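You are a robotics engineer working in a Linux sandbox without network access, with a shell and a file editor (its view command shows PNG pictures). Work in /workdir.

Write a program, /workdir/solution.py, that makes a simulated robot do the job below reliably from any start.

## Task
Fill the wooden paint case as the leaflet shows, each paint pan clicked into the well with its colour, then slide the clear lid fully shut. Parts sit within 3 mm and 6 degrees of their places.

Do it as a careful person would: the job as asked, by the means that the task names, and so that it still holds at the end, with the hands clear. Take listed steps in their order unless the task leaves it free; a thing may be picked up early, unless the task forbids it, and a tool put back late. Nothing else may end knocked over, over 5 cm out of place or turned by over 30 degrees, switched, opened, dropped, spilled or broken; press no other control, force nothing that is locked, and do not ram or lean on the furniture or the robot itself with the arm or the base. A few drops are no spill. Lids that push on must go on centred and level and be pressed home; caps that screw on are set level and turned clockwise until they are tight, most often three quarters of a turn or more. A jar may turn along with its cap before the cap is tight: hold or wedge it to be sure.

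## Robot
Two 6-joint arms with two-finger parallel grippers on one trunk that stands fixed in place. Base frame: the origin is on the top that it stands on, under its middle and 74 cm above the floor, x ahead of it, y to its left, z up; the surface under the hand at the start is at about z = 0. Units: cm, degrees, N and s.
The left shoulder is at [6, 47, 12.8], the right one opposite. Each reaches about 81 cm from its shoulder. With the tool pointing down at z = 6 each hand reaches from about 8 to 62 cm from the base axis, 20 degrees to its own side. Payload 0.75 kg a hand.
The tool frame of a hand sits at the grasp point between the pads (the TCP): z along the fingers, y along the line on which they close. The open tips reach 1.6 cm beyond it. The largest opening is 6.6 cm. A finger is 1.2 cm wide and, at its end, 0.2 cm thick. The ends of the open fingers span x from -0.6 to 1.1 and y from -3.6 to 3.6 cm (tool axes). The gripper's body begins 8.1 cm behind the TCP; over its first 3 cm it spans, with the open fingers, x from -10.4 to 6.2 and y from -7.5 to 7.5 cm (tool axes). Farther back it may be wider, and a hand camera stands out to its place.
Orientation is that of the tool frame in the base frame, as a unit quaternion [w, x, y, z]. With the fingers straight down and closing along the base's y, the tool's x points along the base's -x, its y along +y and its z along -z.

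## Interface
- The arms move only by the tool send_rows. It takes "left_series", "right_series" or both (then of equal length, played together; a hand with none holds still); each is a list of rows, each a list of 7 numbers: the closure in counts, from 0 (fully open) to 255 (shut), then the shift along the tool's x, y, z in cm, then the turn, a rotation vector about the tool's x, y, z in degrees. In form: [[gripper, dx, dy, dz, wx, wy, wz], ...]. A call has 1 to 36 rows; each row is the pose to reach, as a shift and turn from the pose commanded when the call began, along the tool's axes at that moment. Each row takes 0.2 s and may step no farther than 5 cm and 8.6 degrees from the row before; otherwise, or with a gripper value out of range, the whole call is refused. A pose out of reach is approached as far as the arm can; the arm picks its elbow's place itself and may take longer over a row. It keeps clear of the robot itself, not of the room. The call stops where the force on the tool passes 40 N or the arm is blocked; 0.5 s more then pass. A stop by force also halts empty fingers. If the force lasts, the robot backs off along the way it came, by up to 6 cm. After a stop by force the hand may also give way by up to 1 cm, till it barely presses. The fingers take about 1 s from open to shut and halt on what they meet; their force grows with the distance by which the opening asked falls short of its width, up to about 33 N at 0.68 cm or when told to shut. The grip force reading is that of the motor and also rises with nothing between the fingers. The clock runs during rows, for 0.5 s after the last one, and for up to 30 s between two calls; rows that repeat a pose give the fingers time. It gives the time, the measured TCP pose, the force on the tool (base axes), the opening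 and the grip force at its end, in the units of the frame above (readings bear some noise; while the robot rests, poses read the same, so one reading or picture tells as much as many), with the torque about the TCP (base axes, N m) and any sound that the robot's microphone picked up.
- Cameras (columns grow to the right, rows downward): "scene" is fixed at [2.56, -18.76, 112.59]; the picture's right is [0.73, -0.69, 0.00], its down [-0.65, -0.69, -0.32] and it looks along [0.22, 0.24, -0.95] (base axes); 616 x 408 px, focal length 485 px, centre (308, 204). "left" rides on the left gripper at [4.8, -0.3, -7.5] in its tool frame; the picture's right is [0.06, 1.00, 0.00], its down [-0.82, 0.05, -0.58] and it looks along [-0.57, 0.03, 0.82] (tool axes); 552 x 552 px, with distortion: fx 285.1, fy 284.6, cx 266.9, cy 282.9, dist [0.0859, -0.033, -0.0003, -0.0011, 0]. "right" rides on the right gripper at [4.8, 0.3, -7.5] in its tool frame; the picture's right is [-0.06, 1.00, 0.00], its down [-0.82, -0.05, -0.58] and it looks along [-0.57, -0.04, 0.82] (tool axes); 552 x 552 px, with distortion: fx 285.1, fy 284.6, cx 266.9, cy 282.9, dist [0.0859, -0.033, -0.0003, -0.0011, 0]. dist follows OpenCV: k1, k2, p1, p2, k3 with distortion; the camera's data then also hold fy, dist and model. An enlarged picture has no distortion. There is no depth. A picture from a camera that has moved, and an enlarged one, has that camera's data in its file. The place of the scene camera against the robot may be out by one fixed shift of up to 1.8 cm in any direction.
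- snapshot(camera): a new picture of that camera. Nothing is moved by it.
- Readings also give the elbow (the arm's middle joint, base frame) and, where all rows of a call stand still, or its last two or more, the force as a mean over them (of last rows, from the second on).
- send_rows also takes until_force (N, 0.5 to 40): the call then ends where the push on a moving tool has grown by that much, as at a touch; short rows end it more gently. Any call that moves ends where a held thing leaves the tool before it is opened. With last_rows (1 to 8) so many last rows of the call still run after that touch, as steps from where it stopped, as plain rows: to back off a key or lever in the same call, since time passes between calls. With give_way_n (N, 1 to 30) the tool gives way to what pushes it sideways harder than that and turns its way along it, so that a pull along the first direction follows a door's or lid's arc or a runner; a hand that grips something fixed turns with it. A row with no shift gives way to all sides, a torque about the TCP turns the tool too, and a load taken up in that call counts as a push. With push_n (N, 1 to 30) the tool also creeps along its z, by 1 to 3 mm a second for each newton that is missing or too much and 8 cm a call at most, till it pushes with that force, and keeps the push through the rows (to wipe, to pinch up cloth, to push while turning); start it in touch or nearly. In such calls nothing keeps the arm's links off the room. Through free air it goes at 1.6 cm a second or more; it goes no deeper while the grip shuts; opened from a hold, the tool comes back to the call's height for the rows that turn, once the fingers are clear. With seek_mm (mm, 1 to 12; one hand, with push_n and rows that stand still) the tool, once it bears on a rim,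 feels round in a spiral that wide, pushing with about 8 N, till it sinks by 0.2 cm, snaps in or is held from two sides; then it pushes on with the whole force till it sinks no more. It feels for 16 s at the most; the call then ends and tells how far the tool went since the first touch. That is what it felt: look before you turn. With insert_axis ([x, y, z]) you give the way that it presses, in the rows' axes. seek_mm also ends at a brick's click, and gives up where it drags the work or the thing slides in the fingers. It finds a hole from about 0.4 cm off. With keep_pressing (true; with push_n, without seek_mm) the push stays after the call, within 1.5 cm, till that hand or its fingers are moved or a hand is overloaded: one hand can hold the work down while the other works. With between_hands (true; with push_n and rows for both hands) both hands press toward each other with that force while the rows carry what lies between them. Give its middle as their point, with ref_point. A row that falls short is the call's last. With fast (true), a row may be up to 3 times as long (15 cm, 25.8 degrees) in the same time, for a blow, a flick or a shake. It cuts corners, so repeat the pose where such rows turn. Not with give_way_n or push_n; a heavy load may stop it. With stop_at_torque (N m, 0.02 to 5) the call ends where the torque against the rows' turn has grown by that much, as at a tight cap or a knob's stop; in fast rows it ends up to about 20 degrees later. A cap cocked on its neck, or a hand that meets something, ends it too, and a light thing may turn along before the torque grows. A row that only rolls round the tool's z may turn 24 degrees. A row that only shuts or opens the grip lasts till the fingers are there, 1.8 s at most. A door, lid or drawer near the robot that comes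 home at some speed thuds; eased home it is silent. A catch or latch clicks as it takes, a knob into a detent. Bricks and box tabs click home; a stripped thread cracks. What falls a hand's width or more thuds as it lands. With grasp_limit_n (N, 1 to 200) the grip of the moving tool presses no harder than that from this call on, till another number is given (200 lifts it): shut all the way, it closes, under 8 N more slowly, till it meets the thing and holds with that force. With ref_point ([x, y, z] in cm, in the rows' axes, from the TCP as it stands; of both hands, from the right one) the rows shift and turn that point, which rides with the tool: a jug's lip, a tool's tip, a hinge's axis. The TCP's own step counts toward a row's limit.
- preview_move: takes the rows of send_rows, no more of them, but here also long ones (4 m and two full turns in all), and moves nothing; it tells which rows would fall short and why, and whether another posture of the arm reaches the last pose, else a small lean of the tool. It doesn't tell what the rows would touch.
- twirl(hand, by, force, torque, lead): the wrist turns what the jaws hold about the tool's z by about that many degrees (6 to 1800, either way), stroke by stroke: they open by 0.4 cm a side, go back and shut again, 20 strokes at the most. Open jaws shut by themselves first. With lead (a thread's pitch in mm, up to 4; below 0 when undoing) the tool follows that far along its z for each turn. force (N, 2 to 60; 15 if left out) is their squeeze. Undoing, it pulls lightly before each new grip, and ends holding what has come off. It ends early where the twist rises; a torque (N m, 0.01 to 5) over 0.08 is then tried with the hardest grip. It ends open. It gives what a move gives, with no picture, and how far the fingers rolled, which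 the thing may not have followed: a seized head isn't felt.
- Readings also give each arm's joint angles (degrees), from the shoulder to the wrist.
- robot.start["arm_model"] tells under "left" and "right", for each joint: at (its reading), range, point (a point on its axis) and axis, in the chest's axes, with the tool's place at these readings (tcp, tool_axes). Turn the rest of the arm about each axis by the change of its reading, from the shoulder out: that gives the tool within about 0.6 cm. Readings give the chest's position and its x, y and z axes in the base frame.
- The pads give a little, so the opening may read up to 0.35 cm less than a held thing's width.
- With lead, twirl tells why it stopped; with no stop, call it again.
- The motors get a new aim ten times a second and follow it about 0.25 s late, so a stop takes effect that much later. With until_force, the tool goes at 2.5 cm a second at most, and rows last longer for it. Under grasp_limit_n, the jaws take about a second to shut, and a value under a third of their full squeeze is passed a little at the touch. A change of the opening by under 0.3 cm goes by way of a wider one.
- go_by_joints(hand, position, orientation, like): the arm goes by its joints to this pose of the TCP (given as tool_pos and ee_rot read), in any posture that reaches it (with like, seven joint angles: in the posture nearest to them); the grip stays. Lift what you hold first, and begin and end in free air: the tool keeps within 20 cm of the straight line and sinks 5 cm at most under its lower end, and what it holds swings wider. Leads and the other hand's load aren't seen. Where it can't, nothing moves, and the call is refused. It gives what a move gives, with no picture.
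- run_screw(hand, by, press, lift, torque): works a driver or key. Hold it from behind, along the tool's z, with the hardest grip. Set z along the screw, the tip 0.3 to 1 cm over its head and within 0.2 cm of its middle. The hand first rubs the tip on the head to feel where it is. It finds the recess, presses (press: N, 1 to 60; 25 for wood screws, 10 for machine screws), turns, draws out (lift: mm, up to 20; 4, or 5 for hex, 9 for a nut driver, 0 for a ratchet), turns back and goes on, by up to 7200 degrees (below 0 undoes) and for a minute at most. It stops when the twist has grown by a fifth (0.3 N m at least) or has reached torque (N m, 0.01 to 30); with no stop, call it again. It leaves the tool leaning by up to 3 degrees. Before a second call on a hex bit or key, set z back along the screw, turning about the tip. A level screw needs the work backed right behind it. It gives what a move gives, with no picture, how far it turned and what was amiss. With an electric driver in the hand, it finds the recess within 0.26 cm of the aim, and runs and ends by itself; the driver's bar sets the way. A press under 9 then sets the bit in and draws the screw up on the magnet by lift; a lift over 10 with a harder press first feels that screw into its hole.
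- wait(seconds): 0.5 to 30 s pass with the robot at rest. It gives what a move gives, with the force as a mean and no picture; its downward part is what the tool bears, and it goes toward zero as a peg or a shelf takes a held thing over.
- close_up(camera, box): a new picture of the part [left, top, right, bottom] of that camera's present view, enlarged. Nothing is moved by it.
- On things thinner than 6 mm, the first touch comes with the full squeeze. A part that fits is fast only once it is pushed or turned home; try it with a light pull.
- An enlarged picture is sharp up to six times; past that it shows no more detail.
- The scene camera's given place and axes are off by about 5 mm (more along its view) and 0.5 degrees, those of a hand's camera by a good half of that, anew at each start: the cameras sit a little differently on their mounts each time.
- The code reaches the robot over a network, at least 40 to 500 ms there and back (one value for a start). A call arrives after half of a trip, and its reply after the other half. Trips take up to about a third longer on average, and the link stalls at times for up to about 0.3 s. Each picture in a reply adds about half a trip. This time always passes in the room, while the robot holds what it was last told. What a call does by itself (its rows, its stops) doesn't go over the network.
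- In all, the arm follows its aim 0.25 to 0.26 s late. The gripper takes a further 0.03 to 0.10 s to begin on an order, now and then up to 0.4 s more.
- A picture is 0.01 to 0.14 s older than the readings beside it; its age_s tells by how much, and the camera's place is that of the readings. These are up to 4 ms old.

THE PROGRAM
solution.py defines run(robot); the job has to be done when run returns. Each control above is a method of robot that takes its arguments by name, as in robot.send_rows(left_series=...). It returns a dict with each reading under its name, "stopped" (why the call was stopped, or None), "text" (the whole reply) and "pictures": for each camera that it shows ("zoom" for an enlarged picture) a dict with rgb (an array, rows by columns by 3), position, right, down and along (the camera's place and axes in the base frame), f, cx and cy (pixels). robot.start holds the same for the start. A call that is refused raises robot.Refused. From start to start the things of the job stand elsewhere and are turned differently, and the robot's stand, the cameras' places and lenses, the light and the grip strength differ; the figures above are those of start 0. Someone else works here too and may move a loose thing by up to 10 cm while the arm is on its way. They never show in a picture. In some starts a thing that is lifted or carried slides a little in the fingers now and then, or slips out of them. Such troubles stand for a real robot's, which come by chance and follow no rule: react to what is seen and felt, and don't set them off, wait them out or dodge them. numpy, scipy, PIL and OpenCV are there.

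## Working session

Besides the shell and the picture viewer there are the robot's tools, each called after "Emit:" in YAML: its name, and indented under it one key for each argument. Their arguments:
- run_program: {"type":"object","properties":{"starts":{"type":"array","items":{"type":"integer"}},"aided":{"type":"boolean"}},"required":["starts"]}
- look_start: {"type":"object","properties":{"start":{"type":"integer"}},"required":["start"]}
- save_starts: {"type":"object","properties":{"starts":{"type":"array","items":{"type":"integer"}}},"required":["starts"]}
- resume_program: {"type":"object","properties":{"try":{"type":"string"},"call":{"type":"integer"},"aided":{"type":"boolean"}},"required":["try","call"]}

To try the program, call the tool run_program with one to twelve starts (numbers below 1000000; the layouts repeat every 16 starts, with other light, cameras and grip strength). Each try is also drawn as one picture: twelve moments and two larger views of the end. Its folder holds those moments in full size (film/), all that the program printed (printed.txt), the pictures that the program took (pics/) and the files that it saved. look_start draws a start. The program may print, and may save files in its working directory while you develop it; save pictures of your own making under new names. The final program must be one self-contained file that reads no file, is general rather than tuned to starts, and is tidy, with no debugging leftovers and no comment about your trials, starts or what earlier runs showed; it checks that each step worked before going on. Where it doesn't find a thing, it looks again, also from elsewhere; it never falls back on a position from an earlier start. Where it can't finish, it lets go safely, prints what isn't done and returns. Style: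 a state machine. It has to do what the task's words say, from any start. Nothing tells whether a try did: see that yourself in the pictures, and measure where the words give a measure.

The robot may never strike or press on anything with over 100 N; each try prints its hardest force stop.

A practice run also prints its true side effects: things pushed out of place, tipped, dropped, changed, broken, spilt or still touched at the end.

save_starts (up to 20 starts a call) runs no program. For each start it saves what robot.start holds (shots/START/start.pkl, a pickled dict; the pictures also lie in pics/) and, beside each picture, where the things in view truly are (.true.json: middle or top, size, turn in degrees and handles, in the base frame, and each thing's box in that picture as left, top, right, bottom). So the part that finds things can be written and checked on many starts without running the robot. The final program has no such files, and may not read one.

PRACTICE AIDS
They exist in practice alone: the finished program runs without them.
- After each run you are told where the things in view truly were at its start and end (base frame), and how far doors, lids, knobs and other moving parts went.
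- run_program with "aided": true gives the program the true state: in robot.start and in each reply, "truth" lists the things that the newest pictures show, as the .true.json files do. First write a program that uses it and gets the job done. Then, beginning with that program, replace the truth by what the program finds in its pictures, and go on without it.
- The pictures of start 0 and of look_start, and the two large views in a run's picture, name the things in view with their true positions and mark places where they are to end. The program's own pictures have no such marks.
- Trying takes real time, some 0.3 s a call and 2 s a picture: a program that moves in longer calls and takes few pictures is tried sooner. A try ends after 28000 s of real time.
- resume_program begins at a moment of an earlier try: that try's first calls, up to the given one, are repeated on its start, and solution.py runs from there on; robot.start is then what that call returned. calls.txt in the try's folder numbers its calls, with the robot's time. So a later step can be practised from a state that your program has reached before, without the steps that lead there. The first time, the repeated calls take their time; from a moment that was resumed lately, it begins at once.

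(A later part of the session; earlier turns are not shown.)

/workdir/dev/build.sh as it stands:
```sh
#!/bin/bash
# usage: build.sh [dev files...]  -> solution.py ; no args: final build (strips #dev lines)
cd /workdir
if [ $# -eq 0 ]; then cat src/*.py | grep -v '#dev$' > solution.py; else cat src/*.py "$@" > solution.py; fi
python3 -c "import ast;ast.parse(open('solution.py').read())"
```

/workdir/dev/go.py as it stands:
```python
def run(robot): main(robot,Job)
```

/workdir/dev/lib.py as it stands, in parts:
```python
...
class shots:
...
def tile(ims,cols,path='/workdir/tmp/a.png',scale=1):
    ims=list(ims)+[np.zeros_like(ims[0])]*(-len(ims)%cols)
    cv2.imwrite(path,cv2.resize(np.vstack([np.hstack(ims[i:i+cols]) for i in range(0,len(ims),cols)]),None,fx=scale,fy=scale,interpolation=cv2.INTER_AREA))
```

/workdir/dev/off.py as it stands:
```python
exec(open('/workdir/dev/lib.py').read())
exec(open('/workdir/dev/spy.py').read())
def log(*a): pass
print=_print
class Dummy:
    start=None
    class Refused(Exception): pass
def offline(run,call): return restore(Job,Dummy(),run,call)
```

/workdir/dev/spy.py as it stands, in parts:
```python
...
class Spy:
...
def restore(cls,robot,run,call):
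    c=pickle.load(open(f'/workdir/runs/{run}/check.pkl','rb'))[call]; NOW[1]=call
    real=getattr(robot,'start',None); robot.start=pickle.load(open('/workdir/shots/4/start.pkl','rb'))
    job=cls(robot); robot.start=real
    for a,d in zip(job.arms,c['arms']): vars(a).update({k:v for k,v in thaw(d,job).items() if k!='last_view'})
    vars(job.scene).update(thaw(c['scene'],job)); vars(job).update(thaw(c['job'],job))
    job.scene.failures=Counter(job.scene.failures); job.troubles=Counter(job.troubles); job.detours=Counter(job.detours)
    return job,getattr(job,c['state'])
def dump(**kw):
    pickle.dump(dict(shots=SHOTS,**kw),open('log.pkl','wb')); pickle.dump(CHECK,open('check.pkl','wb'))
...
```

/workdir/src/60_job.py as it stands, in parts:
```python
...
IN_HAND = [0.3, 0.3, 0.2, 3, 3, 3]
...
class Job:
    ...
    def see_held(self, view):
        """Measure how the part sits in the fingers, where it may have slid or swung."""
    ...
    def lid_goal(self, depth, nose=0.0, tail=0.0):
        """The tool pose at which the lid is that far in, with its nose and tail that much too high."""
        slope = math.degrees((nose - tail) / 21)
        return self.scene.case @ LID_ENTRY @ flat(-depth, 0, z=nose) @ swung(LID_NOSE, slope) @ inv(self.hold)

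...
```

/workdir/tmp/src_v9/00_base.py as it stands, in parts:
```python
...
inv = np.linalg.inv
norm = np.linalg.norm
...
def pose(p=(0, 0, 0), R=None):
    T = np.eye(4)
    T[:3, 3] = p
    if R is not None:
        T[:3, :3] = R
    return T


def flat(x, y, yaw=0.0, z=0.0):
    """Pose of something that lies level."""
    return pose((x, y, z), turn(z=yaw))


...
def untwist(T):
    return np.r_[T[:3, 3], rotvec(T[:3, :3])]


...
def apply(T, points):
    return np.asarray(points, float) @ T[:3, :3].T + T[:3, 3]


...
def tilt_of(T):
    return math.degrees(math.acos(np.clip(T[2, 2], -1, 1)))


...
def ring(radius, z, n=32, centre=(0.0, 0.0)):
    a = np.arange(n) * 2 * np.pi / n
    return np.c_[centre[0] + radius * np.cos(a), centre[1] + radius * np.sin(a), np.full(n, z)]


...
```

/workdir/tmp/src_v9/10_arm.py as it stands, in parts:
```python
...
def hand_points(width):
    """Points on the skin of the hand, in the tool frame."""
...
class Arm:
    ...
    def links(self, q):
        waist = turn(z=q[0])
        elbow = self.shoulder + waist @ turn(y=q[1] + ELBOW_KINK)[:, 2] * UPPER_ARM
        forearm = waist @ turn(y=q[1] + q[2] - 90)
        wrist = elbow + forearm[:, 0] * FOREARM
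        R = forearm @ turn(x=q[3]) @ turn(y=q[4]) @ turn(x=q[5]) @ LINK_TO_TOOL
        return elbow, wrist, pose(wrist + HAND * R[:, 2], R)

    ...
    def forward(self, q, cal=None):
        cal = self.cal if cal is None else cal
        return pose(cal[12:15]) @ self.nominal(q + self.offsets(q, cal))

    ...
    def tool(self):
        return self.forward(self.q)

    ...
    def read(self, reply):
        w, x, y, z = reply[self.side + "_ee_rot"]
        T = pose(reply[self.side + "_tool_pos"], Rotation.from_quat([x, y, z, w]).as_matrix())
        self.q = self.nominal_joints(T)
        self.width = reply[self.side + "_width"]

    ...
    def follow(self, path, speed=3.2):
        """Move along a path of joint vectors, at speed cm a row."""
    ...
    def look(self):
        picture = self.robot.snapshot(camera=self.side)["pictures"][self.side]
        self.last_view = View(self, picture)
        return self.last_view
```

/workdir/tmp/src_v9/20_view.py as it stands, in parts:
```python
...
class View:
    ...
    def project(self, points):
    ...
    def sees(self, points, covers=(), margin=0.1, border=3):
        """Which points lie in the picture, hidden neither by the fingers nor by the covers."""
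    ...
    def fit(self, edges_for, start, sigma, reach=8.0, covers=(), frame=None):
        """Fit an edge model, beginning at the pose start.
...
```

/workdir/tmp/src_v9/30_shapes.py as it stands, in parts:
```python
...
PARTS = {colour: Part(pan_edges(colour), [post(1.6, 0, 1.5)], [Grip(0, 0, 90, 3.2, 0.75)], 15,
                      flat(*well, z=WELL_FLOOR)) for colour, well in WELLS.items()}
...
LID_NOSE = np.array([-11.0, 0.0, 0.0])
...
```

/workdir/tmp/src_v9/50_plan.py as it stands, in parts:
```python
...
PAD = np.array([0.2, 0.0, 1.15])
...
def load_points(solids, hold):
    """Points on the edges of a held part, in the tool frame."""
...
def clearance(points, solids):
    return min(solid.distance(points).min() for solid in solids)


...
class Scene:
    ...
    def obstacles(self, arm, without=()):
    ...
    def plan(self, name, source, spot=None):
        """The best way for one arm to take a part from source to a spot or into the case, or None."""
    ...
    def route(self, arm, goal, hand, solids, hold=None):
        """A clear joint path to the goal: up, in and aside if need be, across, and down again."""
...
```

```bash
cd /workdir && cat > tmp/t83.py <<'EOF'
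exec(open('/workdir/dev/off.py').read())
S=shots('038_start83')
job=offline('038_start83',321)[0]
arm=job.arm; scene=job.scene
view=S[322]; pads=view.tool@pose(PAD)
f=view.fit(lid_edges,view.tool@job.hold,IN_HAND,12,frame=pads); job.hold=inv(view.tool)@f.pose
hold=job.hold
print('plan',job.plan.pitch,arm.side,arm.q, untwist(job.plan.hold), untwist(hold))
goal=job.lid_goal(-1.5,2.2,2.2)
hand=np.r_[hand_points(arm.width),load_points(PARTS['lid'].solids,hold)]
obs=scene.obstacles(arm)
path=scene.route(arm,goal,hand,obs,hold)
P=load_points(PARTS['lid'].solids,hold)
for q in path:
    T=arm.forward(q); L=T@hold; pts=apply(T,P)
    e,w,_=arm.links(q+arm.cal[:6])
    def dseg(a,b):
        t=np.clip((pts-a)@(b-a)/((b-a)@(b-a)),0,1); return norm(pts-(a+t[:,None]*(b-a)),axis=1).min()
    print(q.round(0),'knob',T[:3,3].round(1),'nose',apply(L,LID_NOSE).round(1),'tilt %.0f minz %.1f clr %.1f base %.1f upper %.1f fore %.1f'%(tilt_of(L),pts[:,2].min(),clearance(pts,obs),norm(pts[:,:2]-arm.shoulder[:2],axis=1).min(),dseg(arm.shoulder,e),dseg(e,w)))
EOF
python3 tmp/t83.py
```

```text
plan 0 right [  40.02   -6.15  129.14   -1.25   59.7  -119.98] [   0.2    10.      2.15  127.28 -127.28    0.  ] [   0.34    9.82    3.34 -125.8   126.24   10.87]
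[  40.   -7.  128.   -1.   62. -120.] knob [ 27.1 -28.7   8. ] nose [ 21.7 -48.8   3.6] tilt 7 minz 3.1 clr -0.9 base 8.0 upper 12.3 fore 20.2
[  40.   -8.  127.   -1.   64. -120.] knob [ 27.1 -28.7   9. ] nose [ 21.7 -48.8   4.6] tilt 7 minz 4.1 clr -0.9 base 8.0 upper 11.6 fore 20.2
[  40.   -9.  126.   -1.   66. -120.] knob [ 27.1 -28.7  10. ] nose [ 21.7 -48.8   5.6] tilt 7 minz 5.1 clr -0.9 base 8.0 upper 10.9 fore 20.2
[  40.  -10.  125.   -1.   68. -120.] knob [ 27.1 -28.7  11. ] nose [ 21.7 -48.8   6.6] tilt 7 minz 6.1 clr -0.9 base 8.0 upper 10.2 fore 20.2
[  40.  -11.  123.   -1.   70. -120.] knob [ 27.1 -28.7  12. ] nose [ 21.7 -48.8   7.6] tilt 7 minz 7.1 clr -0.9 base 8.0 upper 9.7 fore 20.2
[  40.  -11.  122.   -1.   72. -120.] knob [ 27.1 -28.7  13. ] nose [ 21.7 -48.8   8.6] tilt 7 minz 8.1 clr -0.9 base 8.0 upper 9.1 fore 20.2
[  40.  -12.  121.   -1.   74. -120.] knob [ 27.1 -28.7  14. ] nose [ 21.7 -48.8   9.6] tilt 7 minz 9.1 clr -0.9 base 8.0 upper 8.7 fore 20.2
[  40.  -13.  119.   -1.   76. -120.] knob [ 27.1 -28.7  15. ] nose [ 21.7 -48.8  10.6] tilt 7 minz 10.1 clr -0.9 base 8.0 upper 8.4 fore 20.2
[  40.  -13.  118.   -1.   78. -120.] knob [ 27.1 -28.7  16. ] nose [ 21.7 -48.8  11.6] tilt 7 minz 11.1 clr -0.9 base 8.0 upper 8.1 fore 20.2
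[  40.  -14.  116.   -1.   80. -120.] knob [ 27.1 -28.7  17. ] nose [ 21.7 -48.8  12.6] tilt 7 minz 12.1 clr -0.9 base 8.0 upper 8.0 fore 20.2
[  40.  -14.  115.   -1.   82. -120.] knob [ 27.1 -28.7  18. ] nose [ 21.7 -48.8  13.6] tilt 7 minz 13.1 clr -0.9 base 8.0 upper 8.0 fore 20.2
[  40.  -14.  113.   -1.   84. -120.] knob [ 27.1 -28.7  19. ] nose [ 21.7 -48.8  14.6] tilt 7 minz 14.1 clr -0.9 base 8.0 upper 8.1 fore 20.2
[  40.  -14.  111.   -1.   86. -120.] knob [ 27.1 -28.7  20. ] nose [ 21.7 -48.8  15.6] tilt 7 minz 15.1 clr -0.9 base 8.0 upper 8.1 fore 20.2
[  40.  -15.  110.   -1.   88. -120.] knob [ 27.1 -28.7  21. ] nose [ 21.7 -48.8  16.6] tilt 7 minz 16.1 clr -0.9 base 8.0 upper 8.2 fore 20.2
[  40.  -15.  108.   -1.   90. -120.] knob [ 27.1 -28.7  22. ] nose [ 21.7 -48.8  17.6] tilt 7 minz 17.1 clr -0.8 base 8.0 upper 8.2 fore 20.2
[  40.  -15.  106.   -1.   92. -120.] knob [ 27.1 -28.7  23. ] nose [ 21.7 -48.8  18.6] tilt 7 minz 18.1 clr 0.1 base 8.0 upper 8.3 fore 20.2
[  40.  -15.  104.   -1.   94. -120.] knob [ 27.1 -28.7  24. ] nose [ 21.7 -48.8  19.6] tilt 7 minz 19.1 clr 1.1 base 8.0 upper 8.3 fore 20.2
[  40.  -15.  104.   -1.   94. -120.] knob [ 27.1 -28.7  24. ] nose [ 21.7 -48.8  19.6] tilt 7 minz 19.1 clr 1.1 base 8.0 upper 8.3 fore 20.2
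[  40.  -10.  100.   -1.  100. -117.] knob [ 27.2 -28.8  24. ] nose [ 20.4 -48.7  21.7] tilt 0 minz 21.7 clr 3.7 base 6.9 upper 6.7 fore 20.1
[  40.  -10.  100.   -1.  100. -114.] knob [ 27.3 -28.8  24. ] nose [ 19.4 -48.4  21.7] tilt 0 minz 21.7 clr 3.7 base 6.2 upper 6.0 fore 20.1
[  39.  -10.  100.   -1.  100. -111.] knob [ 27.3 -28.8  24. ] nose [ 18.4 -47.9  21.7] tilt 0 minz 21.7 clr 3.7 base 5.7 upper 5.5 fore 20.1
[  39.  -10.  100.   -0.  100. -108.] knob [ 27.4 -28.8  24. ] nose [ 17.4 -47.4  21.7] tilt 0 minz 21.7 clr 3.7 base 5.5 upper 5.3 fore 20.1
[  39.  -10.  100.   -0.  100. -105.] knob [ 27.4 -28.8  24. ] nose [ 16.5 -46.9  21.7] tilt 0 minz 21.7 clr 3.7 base 5.7 upper 5.4 fore 20.1
[  38.  -10.  100.    0.  100. -103.] knob [ 27.5 -28.8  24. ] nose [ 15.6 -46.2  21.7] tilt 0 minz 21.7 clr 3.7 base 6.1 upper 5.9 fore 20.1
[  38.  -10.  100.    1.   99. -100.] knob [ 27.6 -28.8  24. ] nose [ 14.7 -45.6  21.7] tilt 0 minz 21.7 clr 3.7 base 6.5 upper 6.2 fore 20.1
[ 38. -10. 100.   1.  99. -97.] knob [ 27.6 -28.9  24. ] nose [ 13.9 -44.9  21.7] tilt 0 minz 21.7 clr 3.7 base 6.9 upper 6.6 fore 20.1
[ 37. -10. 100.   1.  99. -94.] knob [ 27.7 -28.9  24. ] nose [ 13.1 -44.1  21.7] tilt 0 minz 21.7 clr 3.7 base 7.0 upper 6.8 fore 20.1
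[ 37. -10. 100.   2.  99. -91.] knob [ 27.7 -28.9  24. ] nose [ 12.3 -43.3  21.7] tilt 0 minz 21.7 clr 3.7 base 7.2 upper 6.9 fore 20.1
[ 37. -10. 100.   2.  99. -88.] knob [ 27.8 -28.9  24. ] nose [ 11.6 -42.5  21.7] tilt 0 minz 21.7 clr 3.7 base 7.3 upper 7.1 fore 20.1
[ 36. -10. 100.   2.  99. -86.] knob [ 27.9 -28.9  24. ] nose [ 11.  -41.6  21.7] tilt 0 minz 21.7 clr 3.7 base 7.2 upper 7.0 fore 20.1
[ 36. -10. 100.   2.  98. -83.] knob [ 27.9 -28.9  24. ] nose [ 10.4 -40.6  21.7] tilt 0 minz 21.7 clr 3.7 base 7.2 upper 7.0 fore 20.1
[ 36. -11. 100.   3.  98. -80.] knob [ 28.  -28.9  24. ] nose [  9.8 -39.7  21.7] tilt 0 minz 21.7 clr 3.7 base 7.1 upper 6.9 fore 20.1
[ 36. -11. 100.   3.  98. -77.] knob [ 28. -29.  24.] nose [  9.3 -38.7  21.7] tilt 0 minz 21.7 clr 3.7 base 6.7 upper 6.6 fore 20.1
[ 35. -11. 100.   3.  98. -74.] knob [ 28.1 -29.   24. ] nose [  8.9 -37.7  21.7] tilt 0 minz 21.7 clr 3.7 base 6.5 upper 6.3 fore 20.1
[ 35. -11. 100.   4.  98. -71.] knob [ 28.2 -29.   24. ] nose [  8.5 -36.6  21.7] tilt 0 minz 21.7 clr 3.7 base 6.1 upper 6.0 fore 20.1
[ 35. -11. 100.   4.  97. -68.] knob [ 28.2 -29.   24. ] nose [  8.2 -35.6  21.7] tilt 0 minz 21.7 clr 3.7 base 6.0 upper 5.9 fore 20.1
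[ 34. -11. 101.   4.  97. -66.] knob [ 28.3 -29.   24. ] nose [  7.9 -34.5  21.7] tilt 0 minz 21.7 clr 3.7 base 6.2 upper 6.1 fore 20.1
[ 34. -11. 101.   4.  97. -63.] knob [ 28.4 -29.   24. ] nose [  7.7 -33.4  21.7] tilt 0 minz 21.7 clr 3.7 base 6.7 upper 6.6 fore 20.1
[ 34. -11. 101.   4.  96. -60.] knob [ 28.4 -29.1  24. ] nose [  7.5 -32.2  21.7] tilt 0 minz 21.7 clr 3.7 base 7.4 upper 7.3 fore 20.1
[ 34. -12. 101.   5.  96. -57.] knob [ 28.5 -29.1  24. ] nose [  7.5 -31.1  21.7] tilt 0 minz 21.7 clr 3.7 base 8.2 upper 8.2 fore 20.1
[ 34. -12. 101.   5.  96. -54.] knob [ 28.5 -29.1  24. ] nose [  7.4 -30.   21.7] tilt 0 minz 21.7 clr 3.7 base 9.2 upper 9.2 fore 20.1
[ 33. -12. 101.   5.  95. -51.] knob [ 28.6 -29.1  24. ] nose [  7.5 -28.8  21.7] tilt 0 minz 21.7 clr 3.7 base 10.2 upper 10.3 fore 20.1
[ 33. -12. 101.   5.  95. -48.] knob [ 28.7 -29.1  24. ] nose [  7.6 -27.7  21.7] tilt 0 minz 21.7 clr 3.7 base 11.4 upper 11.4 fore 20.1
[ 33. -12. 102.   5.  95. -45.] knob [ 28.7 -29.1  24. ] nose [  7.8 -26.6  21.7] tilt 0 minz 21.7 clr 3.7 base 12.5 upper 12.5 fore 20.1
[ 33. -12. 102.   5.  94. -42.] knob [ 28.8 -29.2  24. ] nose [  8.  -25.5  21.7] tilt 0 minz 21.7 clr 4.6 base 13.6 upper 13.6 fore 20.1
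[ 33. -12. 102.   5.  94. -39.] knob [ 28.9 -29.2  24. ] nose [  8.3 -24.3  21.7] tilt 0 minz 21.7 clr 5.8 base 14.6 upper 14.7 fore 20.1
[ 33. -13. 102.   5.  94. -36.] knob [ 28.9 -29.2  24. ] nose [  8.7 -23.3  21.7] tilt 0 minz 21.7 clr 6.7 base 15.5 upper 15.6 fore 20.1
[ 32. -13. 102.   5.  93. -33.] knob [ 29.  -29.2  24. ] nose [  9.1 -22.2  21.7] tilt 0 minz 21.7 clr 7.5 base 16.4 upper 16.5 fore 20.1
[ 32. -13. 102.   5.  93. -30.] knob [ 29.  -29.2  24. ] nose [  9.5 -21.1  21.7] tilt 0 minz 21.7 clr 8.3 base 17.2 upper 17.4 fore 20.1
[ 32. -13. 103.   5.  93. -27.] knob [ 29.1 -29.2  24. ] nose [ 10.1 -20.1  21.7] tilt 0 minz 21.7 clr 8.8 base 18.0 upper 18.2 fore 20.1
[ 32. -13. 103.   5.  92. -24.] knob [ 29.2 -29.3  24. ] nose [ 10.7 -19.1  21.7] tilt 0 minz 21.7 clr 9.3 base 18.7 upper 18.9 fore 20.1
[ 32. -13. 103.   5.  92. -21.] knob [ 29.2 -29.3  24. ] nose [ 11.3 -18.1  21.7] tilt 0 minz 21.7 clr 10.0 base 19.3 upper 19.5 fore 20.1
[ 32. -14. 103.   5.  91. -18.] knob [ 29.3 -29.3  24. ] nose [ 12.  -17.2  21.7] tilt 0 minz 21.7 clr 10.7 base 19.8 upper 20.1 fore 20.1
[ 32. -14. 103.   5.  91. -15.] knob [ 29.4 -29.3  24. ] nose [ 12.8 -16.3  21.7] tilt 0 minz 21.7 clr 11.2 base 20.3 upper 20.6 fore 20.1
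[ 32. -14. 103.   5.  91. -12.] knob [ 29.4 -29.3  24. ] nose [ 13.6 -15.4  21.7] tilt 0 minz 21.7 clr 11.7 base 20.7 upper 21.0 fore 20.1
[ 32. -14. 104.   5.  90.  -9.] knob [ 29.5 -29.4  24. ] nose [ 14.4 -14.6  21.7] tilt 0 minz 21.7 clr 12.2 base 20.9 upper 21.3 fore 20.1
[ 32. -14. 104.   5.  90.  -6.] knob [ 29.5 -29.4  24. ] nose [ 15.3 -13.8  21.7] tilt 0 minz 21.7 clr 12.2 base 21.2 upper 21.6 fore 20.1
[ 32. -14. 104.   5.  90.  -3.] knob [ 29.6 -29.4  24. ] nose [ 16.2 -13.1  21.7] tilt 0 minz 21.7 clr 12.2 base 21.3 upper 21.7 fore 20.2
[ 32. -15. 104.   4.  89.   0.] knob [ 29.7 -29.4  24. ] nose [ 17.2 -12.4  21.7] tilt 0 minz 21.7 clr 12.3 base 21.4 upper 21.8 fore 20.2
[ 32. -15. 104.   4.  89.   4.] knob [ 29.7 -29.4  24. ] nose [ 18.2 -11.8  21.7] tilt 0 minz 21.7 clr 12.4 base 21.4 upper 21.8 fore 20.2
[ 32. -15. 104.   4.  89.   7.] knob [ 29.8 -29.5  24. ] nose [ 19.2 -11.2  21.7] tilt 0 minz 21.7 clr 12.4 base 21.4 upper 21.9 fore 20.2
[ 32. -15. 104.   4.  88.  10.] knob [ 29.9 -29.5  24. ] nose [ 20.3 -10.7  21.7] tilt 0 minz 21.7 clr 12.6 base 21.5 upper 21.9 fore 20.2
[ 32. -15. 105.   3.  88.  13.] knob [ 29.9 -29.5  24. ] nose [ 21.4 -10.2  21.7] tilt 0 minz 21.7 clr 12.7 base 21.5 upper 22.0 fore 20.2
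[ 32. -15. 105.   3.  88.  16.] knob [ 30.  -29.5  24. ] nose [22.5 -9.8 21.7] tilt 0 minz 21.7 clr 12.7 base 21.7 upper 22.2 fore 20.2
[ 32. -15. 105.   3.  88.  19.] knob [ 30.  -29.6  24. ] nose [23.7 -9.4 21.7] tilt 0 minz 21.7 clr 12.3 base 21.8 upper 22.3 fore 20.2
[ 33. -15. 105.   3.  87.  23.] knob [ 30.1 -29.6  24. ] nose [24.8 -9.1 21.7] tilt 0 minz 21.7 clr 11.8 base 22.0 upper 22.5 fore 20.2
[ 33. -15. 105.   2.  87.  26.] knob [ 30.2 -29.6  24. ] nose [26.  -8.9 21.7] tilt 0 minz 21.7 clr 11.4 base 22.2 upper 22.7 fore 20.2
[ 33. -16. 105.   2.  87.  29.] knob [ 30.2 -29.6  24. ] nose [27.2 -8.7 21.7] tilt 0 minz 21.7 clr 10.9 base 22.4 upper 23.0 fore 20.2
[ 33. -16. 105.   2.  87.  32.] knob [ 30.3 -29.6  24. ] nose [28.4 -8.6 21.7] tilt 0 minz 21.7 clr 10.5 base 22.7 upper 23.2 fore 20.2
[ 33. -16. 105.   1.  86.  36.] knob [ 30.4 -29.7  24. ] nose [29.6 -8.6 21.7] tilt 0 minz 21.7 clr 10.4 base 23.0 upper 23.5 fore 20.2
[ 33. -16. 105.   1.  86.  39.] knob [ 30.4 -29.7  24. ] nose [30.8 -8.6 21.7] tilt 0 minz 21.7 clr 10.4 base 23.3 upper 23.8 fore 20.2
[ 33. -16. 105.   1.  86.  39.] knob [ 30.4 -29.7  24. ] nose [30.8 -8.6 21.7] tilt 0 minz 21.7 clr 10.4 base 23.3 upper 23.8 fore 20.2
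[ 33. -16. 107.   1.  84.  39.] knob [ 30.4 -29.7  23.1] nose [30.8 -8.6 20.7] tilt 0 minz 20.7 clr 10.4 base 23.3 upper 23.8 fore 20.2
[ 33. -16. 109.   1.  83.  39.] knob [ 30.4 -29.7  22.1] nose [30.8 -8.6 19.8] tilt 0 minz 19.8 clr 10.4 base 23.3 upper 23.7 fore 20.2
[ 33. -16. 110.   1.  81.  39.] knob [ 30.4 -29.7  21.2] nose [30.8 -8.6 18.8] tilt 0 minz 18.8 clr 10.4 base 23.3 upper 23.6 fore 20.2
[ 33. -15. 112.   1.  79.  38.] knob [ 30.4 -29.7  20.2] nose [30.8 -8.6 17.9] tilt 0 minz 17.9 clr 10.4 base 23.3 upper 23.5 fore 20.2
[ 33. -15. 114.   1.  77.  38.] knob [ 30.4 -29.7  19.3] nose [30.8 -8.6 17. ] tilt 0 minz 17.0 clr 10.4 base 23.3 upper 23.5 fore 20.2
[ 33. -15. 115.   1.  75.  38.] knob [ 30.4 -29.7  18.3] nose [30.8 -8.6 16. ] tilt 0 minz 16.0 clr 10.4 base 23.3 upper 23.4 fore 20.2
[ 33. -15. 117.   1.  73.  38.] knob [ 30.4 -29.7  17.4] nose [30.8 -8.6 15.1] tilt 0 minz 15.1 clr 10.4 base 23.3 upper 23.4 fore 20.2
[ 33. -14. 118.   1.  72.  38.] knob [ 30.4 -29.7  16.4] nose [30.8 -8.6 14.1] tilt 0 minz 14.1 clr 9.8 base 23.3 upper 23.3 fore 20.2
[ 33. -14. 120.   1.  70.  38.] knob [ 30.4 -29.7  15.5] nose [30.8 -8.6 13.2] tilt 0 minz 13.2 clr 8.9 base 23.3 upper 23.3 fore 20.2
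[ 33. -13. 121.   1.  68.  38.] knob [ 30.4 -29.7  14.5] nose [30.8 -8.6 12.2] tilt 0 minz 12.2 clr 7.9 base 23.3 upper 23.3 fore 20.2
[ 33. -13. 122.   1.  66.  38.] knob [ 30.4 -29.7  13.6] nose [30.8 -8.6 11.3] tilt 0 minz 11.3 clr 7.0 base 23.3 upper 23.3 fore 20.2
[ 33. -12. 124.   1.  64.  38.] knob [ 30.4 -29.7  12.6] nose [30.8 -8.6 10.3] tilt 0 minz 10.3 clr 6.0 base 23.3 upper 23.4 fore 20.2
[ 33. -11. 125.   1.  62.  38.] knob [ 30.4 -29.7  11.7] nose [30.8 -8.6  9.4] tilt 0 minz 9.4 clr 5.1 base 23.3 upper 23.5 fore 20.2
[ 33. -11. 126.   1.  60.  37.] knob [ 30.4 -29.7  10.8] nose [30.8 -8.6  8.4] tilt 0 minz 8.4 clr 4.1 base 23.3 upper 23.6 fore 20.2
[ 33. -10. 127.   1.  58.  37.] knob [ 30.4 -29.7   9.8] nose [30.8 -8.6  7.5] tilt 0 minz 7.5 clr 3.2 base 23.3 upper 23.8 fore 20.2
[ 33.  -9. 128.   1.  56.  37.] knob [ 30.4 -29.7   8.9] nose [30.8 -8.6  6.5] tilt 0 minz 6.5 clr 2.3 base 23.3 upper 24.0 fore 20.2
[ 33.  -8. 129.   2.  54.  37.] knob [ 30.4 -29.7   7.9] nose [30.8 -8.6  5.6] tilt 0 minz 5.6 clr 2.2 base 23.3 upper 24.3 fore 20.2
```

```bash
cd /workdir && cat > tmp/go_swing.py <<'EOF'
def run(robot):
    robot=Spy(robot)
    job,state=restore(Job,robot,'038_start83',321)
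    arm=job.arm; scene=job.scene
    job.see_held(arm.look())
    hold=job.hold
    goal=job.lid_goal(-1.5,2.2,2.2)
    hand=np.r_[hand_points(arm.width),load_points(PARTS['lid'].solids,hold)]
    path=scene.route(arm,goal,hand,scene.obstacles(arm),hold)
    robot.close_up(camera='scene',box=[250,150,500,400])
    last=0
    for k in (2,4,7,10,14,17,20,23,28,34,40):
        arm.follow(path[last:k],2.4); last=k
        try: job.see_held(arm.look())
        except Trouble as e: print(e)
        L=arm.tool@job.hold
        t=robot.truth.get('clear sliding lid')
        print(k,arm.tool[:3,3],'corners',apply(L,[(-11,8,0),(-11,-8,0)]).ravel(),'truth',t['centre'],t['tilt'])
    dump()
EOF
dev/build.sh dev/spy.py tmp/go_swing.py
```

```text
(no output)
```

Emit:
resume_program:
  try: "038_start83"
  call: 321
  aided: true

```text
start 83: the program ran to its end; ended at 445 s after 24 calls; force stops 0; side effects: pc lid is still touched; picture: runs/040_start83/film.png
truly, at the start (base frame, cm): wooden paint case middle [31.3, 3.3, 2.2], turned -92.0 degrees; mixing palette middle [15.0, -20.0, 0.8], turned -3.0 degrees; paint brush middle [15.4, -6.6, 0.6], turned -106.0 degrees; eraser middle [4.8, -23.3, 0.8], turned -25.0 degrees; clear sliding lid middle [24.1, -39.0, 1.1], turned 73.0 degrees; yellow paint pan middle [12.4, 24.5, 0.8], turned -41.0 degrees; orange paint pan middle [28.4, 30.0, 0.8], turned 22.0 degrees; red paint pan middle [24.0, 23.3, 0.8], turned 43.0 degrees; purple paint pan middle [35.2, 24.0, 0.8], turned 63.0 degrees; green paint pan middle [13.2, 12.4, 0.8], turned 166.0 degrees; leaflet middle [56.2, 2.2, 13.3], turned -89.0 degrees
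truly, at the end (base frame, cm): wooden paint case middle [31.3, 3.3, 2.2], turned -92.0 degrees; mixing palette middle [32.9, -4.5, 2.5], turned 88.0 degrees; paint brush middle [26.6, 6.3, 2.6], turned -92.0 degrees; eraser middle [26.2, -4.0, 2.5], turned -92.0 degrees; clear sliding lid middle [18.1, -30.9, 22.9], turned 6.0 degrees; yellow paint pan middle [36.0, 10.5, 2.5], turned -66.0 degrees; orange paint pan middle [35.8, 5.5, 2.5], turned 54.0 degrees; red paint pan middle [35.6, 0.5, 2.5], turned -76.0 degrees; purple paint pan middle [31.0, 10.7, 2.5], turned 4.0 degrees; blue paint pan middle [30.8, 5.7, 2.5], turned -39.0 degrees; green paint pan middle [30.6, 0.7, 2.5], turned -173.0 degrees; taped stock carton middle [58.5, -50.0, 6.5], turned -88.0 degrees; leaflet middle [56.2, 2.2, 13.3], turned -89.0 degrees
2 [ 26.85 -28.91   8.67] corners [ 14.14 -46.55   1.92  29.33 -51.07   4.07] truth [23.9, -38.9, 6.1] 12
4 [ 27.02 -28.88  10.64] corners [ 14.66 -45.92   1.58  29.5  -50.85   4.99] truth [24.1, -38.7, 7.2] 18
7 [ 27.07 -28.85  13.71] corners [ 16.05 -45.44   2.04  29.94 -50.73   7.96] truth [24.5, -38.5, 9.4] 29
10 [ 27.08 -28.86  16.8 ] corners [ 17.74 -47.79   7.78  29.92 -51.2   17.58] truth [24.4, -39.1, 14.9] 36
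14 [ 27.08 -28.91  20.81] corners [ 16.93 -47.9   13.05  29.25 -51.19  22.72] truth [24.4, -39.1, 18.9] 35
17 [ 27.12 -28.86  23.98] corners [ 16.97 -47.84  16.23  29.17 -51.14  26.05] truth [24.4, -39.0, 22.0] 36
20 [ 27.25 -28.83  23.73] corners [ 14.45 -47.12  18.34  27.35 -51.05  26.94] truth [23.4, -38.8, 22.8] 32
23 [ 27.31 -28.82  23.8 ] corners [ 11.61 -44.74  18.56  23.65 -50.71  27.24] truth [21.9, -38.1, 22.9] 32
28 [ 27.71 -28.95  23.86] corners [  8.35 -40.05  18.44  18.33 -49.09  27.08] truth [20.2, -36.5, 23.0] 32
34 [ 28.2  -28.88  23.86] corners [  6.43 -33.32  18.08  12.92 -45.08  26.77] truth [18.8, -33.8, 22.9] 32
40 [ 28.46 -29.09  23.85] corners [  6.47 -26.3   17.73   8.73 -39.53  26.44] truth [18.1, -30.9, 22.9] 33
```

```bash
cd /workdir && ls runs/040_start83/pics | grep png | tail -16; ls runs/040_start83/film; python3 - <<'EOF'
import cv2,glob,numpy as np
z=cv2.imread(glob.glob('/workdir/runs/040_start83/pics/*zoom*.png')[-1])
a=cv2.imread('/workdir/runs/038_start83/pics/327_left.png')
f=cv2.imread(sorted(glob.glob('/workdir/runs/040_start83/film/*.png'))[1])
ims=[cv2.resize(i,None,fx=640/i.shape[0],fy=640/i.shape[0]) for i in (z,f)]
cv2.imwrite('/workdir/tmp/a.png',np.hstack(ims))
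EOF
```

```text
361_right.png
362_zoom.png
364_right.png
366_right.png
368_right.png
370_right.png
372_right.png
374_right.png
376_right.png
378_right.png
380_right.png
382_right.png
384_right.png
00_0s.png
01_23s.png
02_41s.png
03_71s.png
04_91s.png
05_141s.png
06_167s.png
07_208s.png
08_246s.png
09_305s.png
10_360s.png
11_445s.png
```

View /workdir/tmp/a.png

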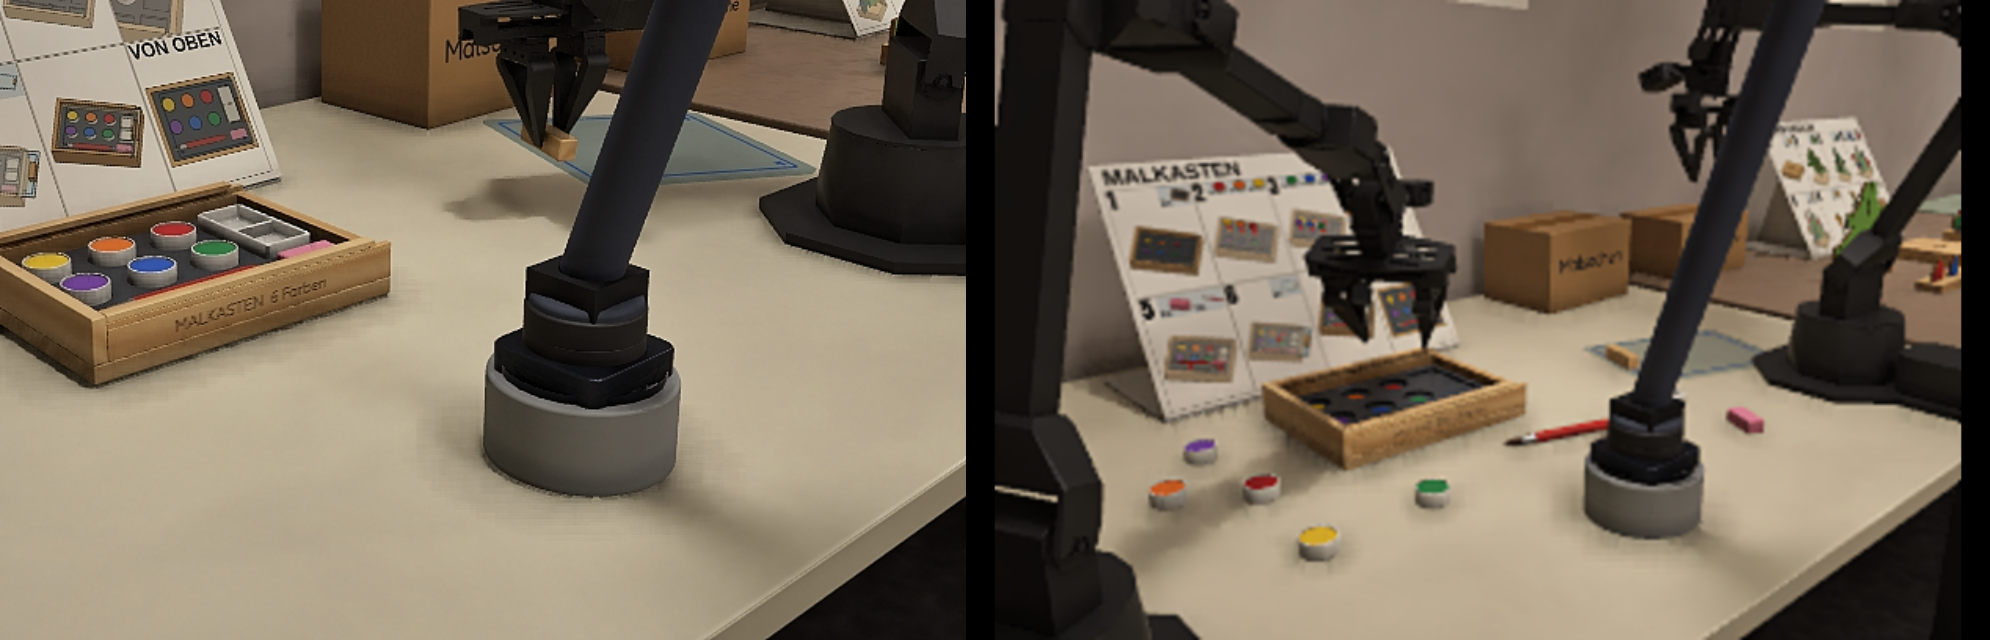

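```bash
cd /workdir && dev/build.sh dev/spy.py dev/go.py && cat > tmp/foot.py <<'EOF'
exec(open('/workdir/dev/off.py').read())
run='038_start83'
S=shots(run)
cands=[]
for c in S:
    if c<70: continue
    try: v=S[c]
    except Exception: continue
    for sy in (47,-47):
        P=ring(10.5,2.2,16,(6,sy))
        n=v.sees(P).sum()
        if n>=5: cands.append((norm(v.eye-(6,sy,2)),c,sy,n))
cands.sort(); print(cands[:20])
ims=[]
for d,c,sy,n in cands[:6]:
    v=S[c]; img=cv2.resize(np.clip((v.rgb/255.)**0.55*255,0,255).astype(np.uint8)[:,:,::-1].copy(),None,fx=2,fy=2,interpolation=cv2.INTER_CUBIC)
    for z,col in ((0.5,(0,255,0)),(2.5,(0,0,255))):
        P=apply(flat(6,sy,22.5),ring(11,z,8))
        u=((v.project(P)+.5)*2-.5).astype(np.int32); cv2.polylines(img,[u],True,col,1)
    m=((v.project(np.array([[6,sy,2.]]))[0])*2).astype(int); x0=int(np.clip(m[0]-320,0,1104-640)); y0=int(np.clip(m[1]-260,0,1104-480))
    ims.append(img[y0:y0+480,x0:x0+640])
tile(ims,3)
EOF
python3 tmp/foot.py
```

```text
[(np.float64(46.745909711733674), 291, -47, np.int64(6)), (np.float64(60.67041676666802), 288, 47, np.int64(6)), (np.float64(62.564111396330716), 309, -47, np.int64(6)), (np.float64(64.03445676968789), 338, -47, np.int64(16)), (np.float64(64.03445676968789), 340, -47, np.int64(16)), (np.float64(64.03445676968789), 342, -47, np.int64(16)), (np.float64(64.03445676968789), 344, -47, np.int64(16)), (np.float64(64.03445676968789), 346, -47, np.int64(16)), (np.float64(70.53558518075646), 244, -47, np.int64(9))]
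```

View /workdir/tmp/a.png

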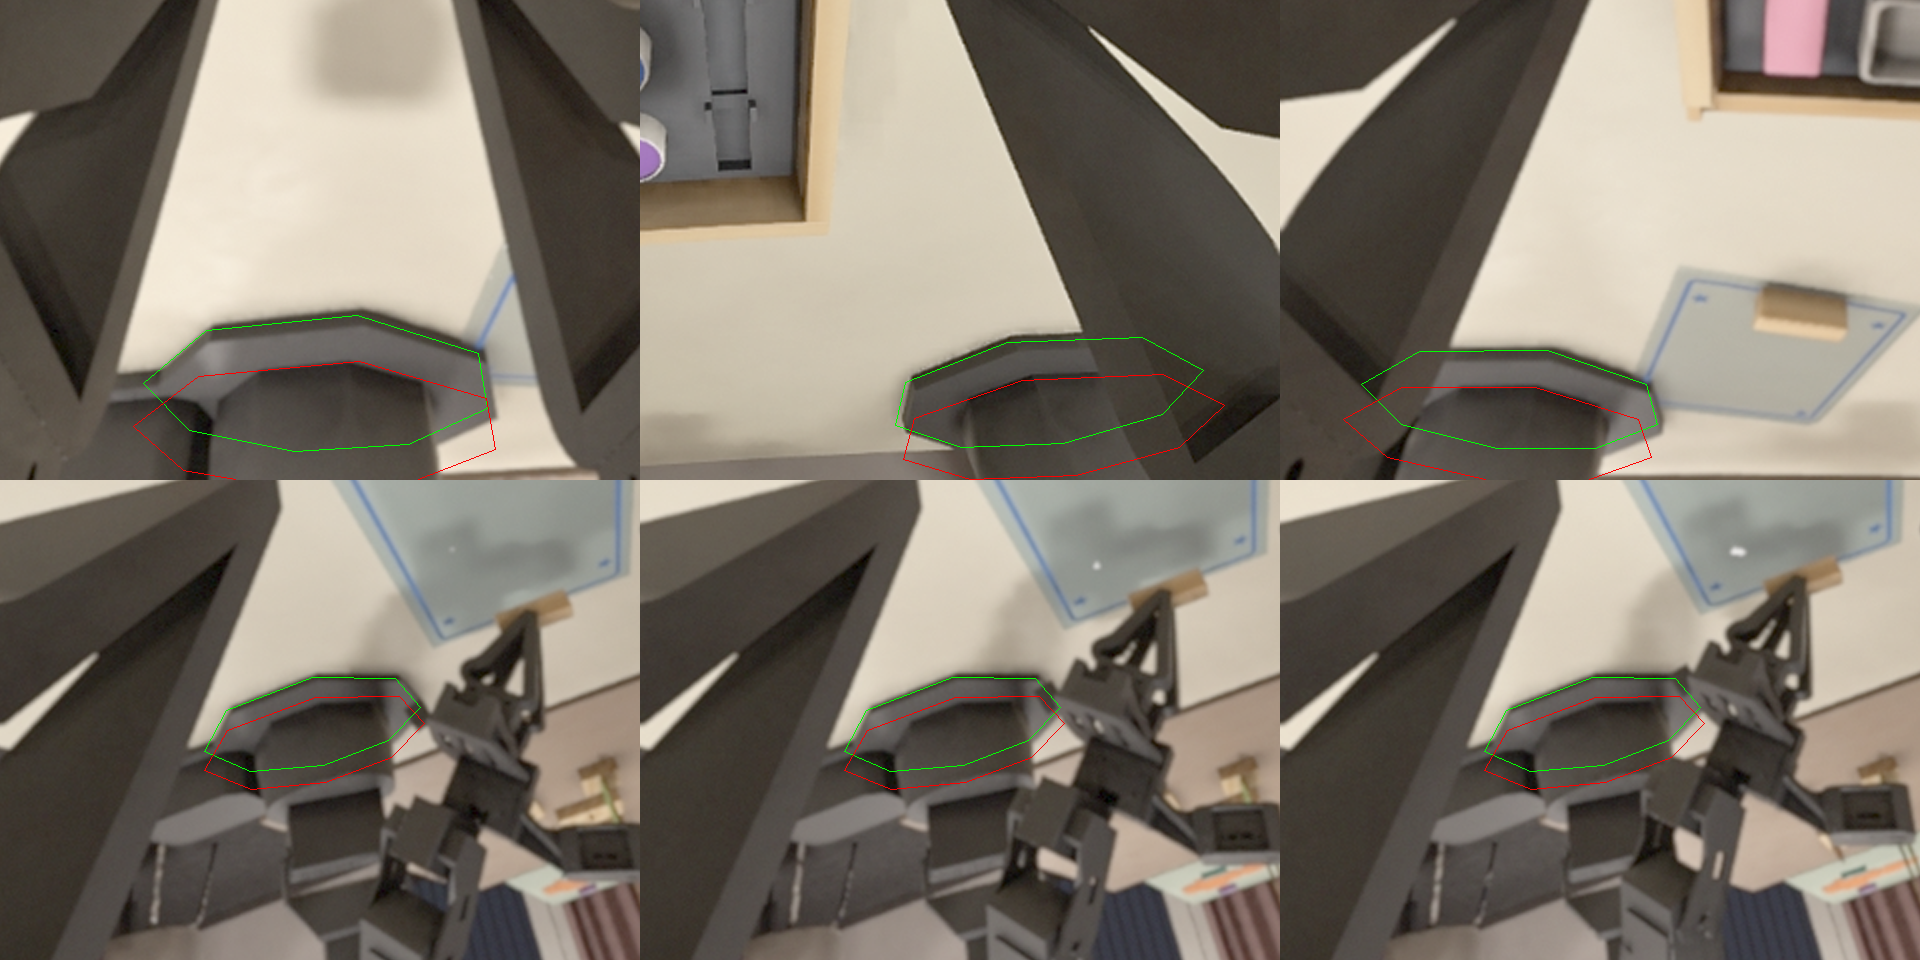

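Emit:
run_program:
  starts: [99,95,96]
  aided: false

```text
start 99: the program ran to its end; ended at 552 s after 381 calls; force stops 0; side effects: none; picture: runs/041_start99/film.png
truly, at the start (base frame, cm): wooden paint case middle [31.3, 3.3, 2.2], turned -92.0 degrees; mixing palette middle [15.0, -20.0, 0.8], turned -3.0 degrees; paint brush middle [15.4, -6.6, 0.6], turned -106.0 degrees; eraser middle [4.8, -23.3, 0.8], turned -25.0 degrees; clear sliding lid middle [24.1, -39.0, 1.1], turned 73.0 degrees; yellow paint pan middle [12.4, 24.5, 0.8], turned -41.0 degrees; orange paint pan middle [28.4, 30.0, 0.8], turned 22.0 degrees; red paint pan middle [24.0, 23.3, 0.8], turned 43.0 degrees; purple paint pan middle [35.2, 24.0, 0.8], turned 63.0 degrees; blue paint pan middle [8.7, -5.6, 0.8], turned 33.0 degrees; green paint pan middle [13.2, 12.4, 0.8], turned 166.0 degrees; leaflet middle [56.2, 2.2, 13.3], turned -89.0 degrees
truly, at the end (base frame, cm): wooden paint case middle [31.3, 3.3, 2.2], turned -92.0 degrees; mixing palette middle [32.9, -4.4, 2.5], turned 88.0 degrees; paint brush middle [26.5, 6.4, 2.5], turned -92.0 degrees; eraser middle [26.2, -4.0, 2.5], turned -92.0 degrees; clear sliding lid middle [31.4, 2.9, 4.5], turned -92.0 degrees; yellow paint pan middle [36.0, 10.5, 2.5], turned -65.0 degrees; orange paint pan middle [35.8, 5.5, 2.5], turned 42.0 degrees; purple paint pan middle [31.0, 10.7, 2.5], turned 20.0 degrees; blue paint pan middle [30.8, 5.7, 2.5], turned -39.0 degrees; green paint pan middle [30.6, 0.7, 2.5], turned 131.0 degrees; taped stock carton middle [58.5, -50.0, 6.5], turned -88.0 degrees
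Trouble: the fingers did not close on the green.
Trouble: the lid has swung in the fingers.
The case is filled and its lid is shut.

start 95: the program ran to its end; ended at 649 s after 382 calls; force stops 0; side effects: none; picture: runs/041_start95/film.png
truly, at the start (base frame, cm): wooden paint case middle [33.7, 4.0, 2.2], turned -91.0 degrees; mixing palette middle [18.7, -25.0, 0.8], turned -160.0 degrees; paint brush middle [20.9, 7.2, 0.6], turned -86.0 degrees; eraser middle [9.3, -5.8, 0.8], turned 43.0 degrees; clear sliding lid middle [36.6, -22.2, 1.1], turned -94.0 degrees; yellow paint pan middle [34.9, 23.7, 0.8], turned 134.0 degrees; orange paint pan middle [24.4, 24.4, 0.8], turned -150.0 degrees; red paint pan middle [41.1, 25.9, 0.8], turned -42.0 degrees; purple paint pan middle [48.2, 32.5, 0.8], turned 148.0 degrees; blue paint pan middle [25.1, 40.6, 0.8], turned -178.0 degrees; green paint pan middle [13.0, 8.3, 0.8], turned 101.0 degrees; leaflet middle [59.4, -2.0, 13.3], turned -94.0 degrees
truly, at the end (base frame, cm): wooden paint case middle [33.7, 4.1, 2.2], turned -90.0 degrees; mixing palette middle [35.6, -3.7, 2.5], turned -91.0 degrees; paint brush middle [28.8, 6.9, 2.5], turned -91.0 degrees; eraser middle [28.8, -3.4, 2.5], turned 90.0 degrees; clear sliding lid middle [33.8, 3.6, 4.5], turned -90.0 degrees; yellow paint pan middle [38.2, 11.3, 2.5], turned 133.0 degrees; orange paint pan middle [38.1, 6.3, 2.5], turned -115.0 degrees; red paint pan middle [38.1, 1.3, 2.5], turned -39.0 degrees; purple paint pan middle [33.2, 11.4, 2.5], turned 90.0 degrees; blue paint pan middle [33.1, 6.4, 2.5], turned 141.0 degrees; green paint pan middle [33.1, 1.4, 2.5], turned 108.0 degrees; taped stock carton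 middle [63.5, -45.0, 6.5], turned -88.0 degrees
Trouble: the fingers did not close on the green.
The case is filled and its lid is shut.

start 96: the program ran to its end; ended at 536 s after 402 calls; force stops 0; side effects: none; picture: runs/041_start96/film.png
truly, at the start (base frame, cm): wooden paint case middle [37.6, 20.8, 2.2], turned 89.0 degrees; mixing palette middle [28.3, 1.2, 0.8], turned 92.0 degrees; paint brush middle [16.3, 4.4, 0.6], turned 91.0 degrees; eraser middle [11.9, -12.7, 0.8], turned -67.0 degrees; clear sliding lid middle [34.1, -29.5, 1.1], turned 77.0 degrees; yellow paint pan middle [58.4, 33.3, 0.8], turned 155.0 degrees; orange paint pan middle [17.4, 40.8, 0.8], turned 179.0 degrees; red paint pan middle [20.2, 33.6, 0.8], turned 61.0 degrees; purple paint pan middle [15.8, 20.7, 0.8], turned -42.0 degrees; blue paint pan middle [37.2, 38.9, 0.8], turned -159.0 degrees; green paint pan middle [24.2, 23.5, 0.8], turned -110.0 degrees; taped stock carton middle [63.5, -40.0, 6.5], turned -88.0 degrees; taped stock carton middle [63.5, -75.0, 5.5], turned -92.0 degrees
truly, at the end (base frame, cm): wooden paint case middle [37.7, 20.8, 2.2], turned 89.0 degrees; mixing palette middle [35.9, 28.6, 2.5], turned 89.0 degrees; paint brush middle [42.5, 17.7, 2.5], turned 89.0 degrees; eraser middle [42.7, 28.2, 2.5], turned -91.0 degrees; clear sliding lid middle [37.7, 21.2, 4.5], turned 89.0 degrees; yellow paint pan middle [33.1, 13.6, 2.5], turned 31.0 degrees; orange paint pan middle [33.2, 18.6, 2.5], turned 166.0 degrees; red paint pan middle [33.3, 23.6, 2.5], turned 91.0 degrees; purple paint pan middle [38.1, 13.5, 2.5], turned -71.0 degrees; blue paint pan middle [38.2, 18.5, 2.5], turned 172.0 degrees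; green paint pan middle [38.3, 23.5, 2.5], turned -95.0 degrees; taped stock carton middle [63.5, -40.0, 6.5], turned -88.0 degrees
Trouble: the fingers do not get down round the purple.
The case is filled and its lid is shut.
```

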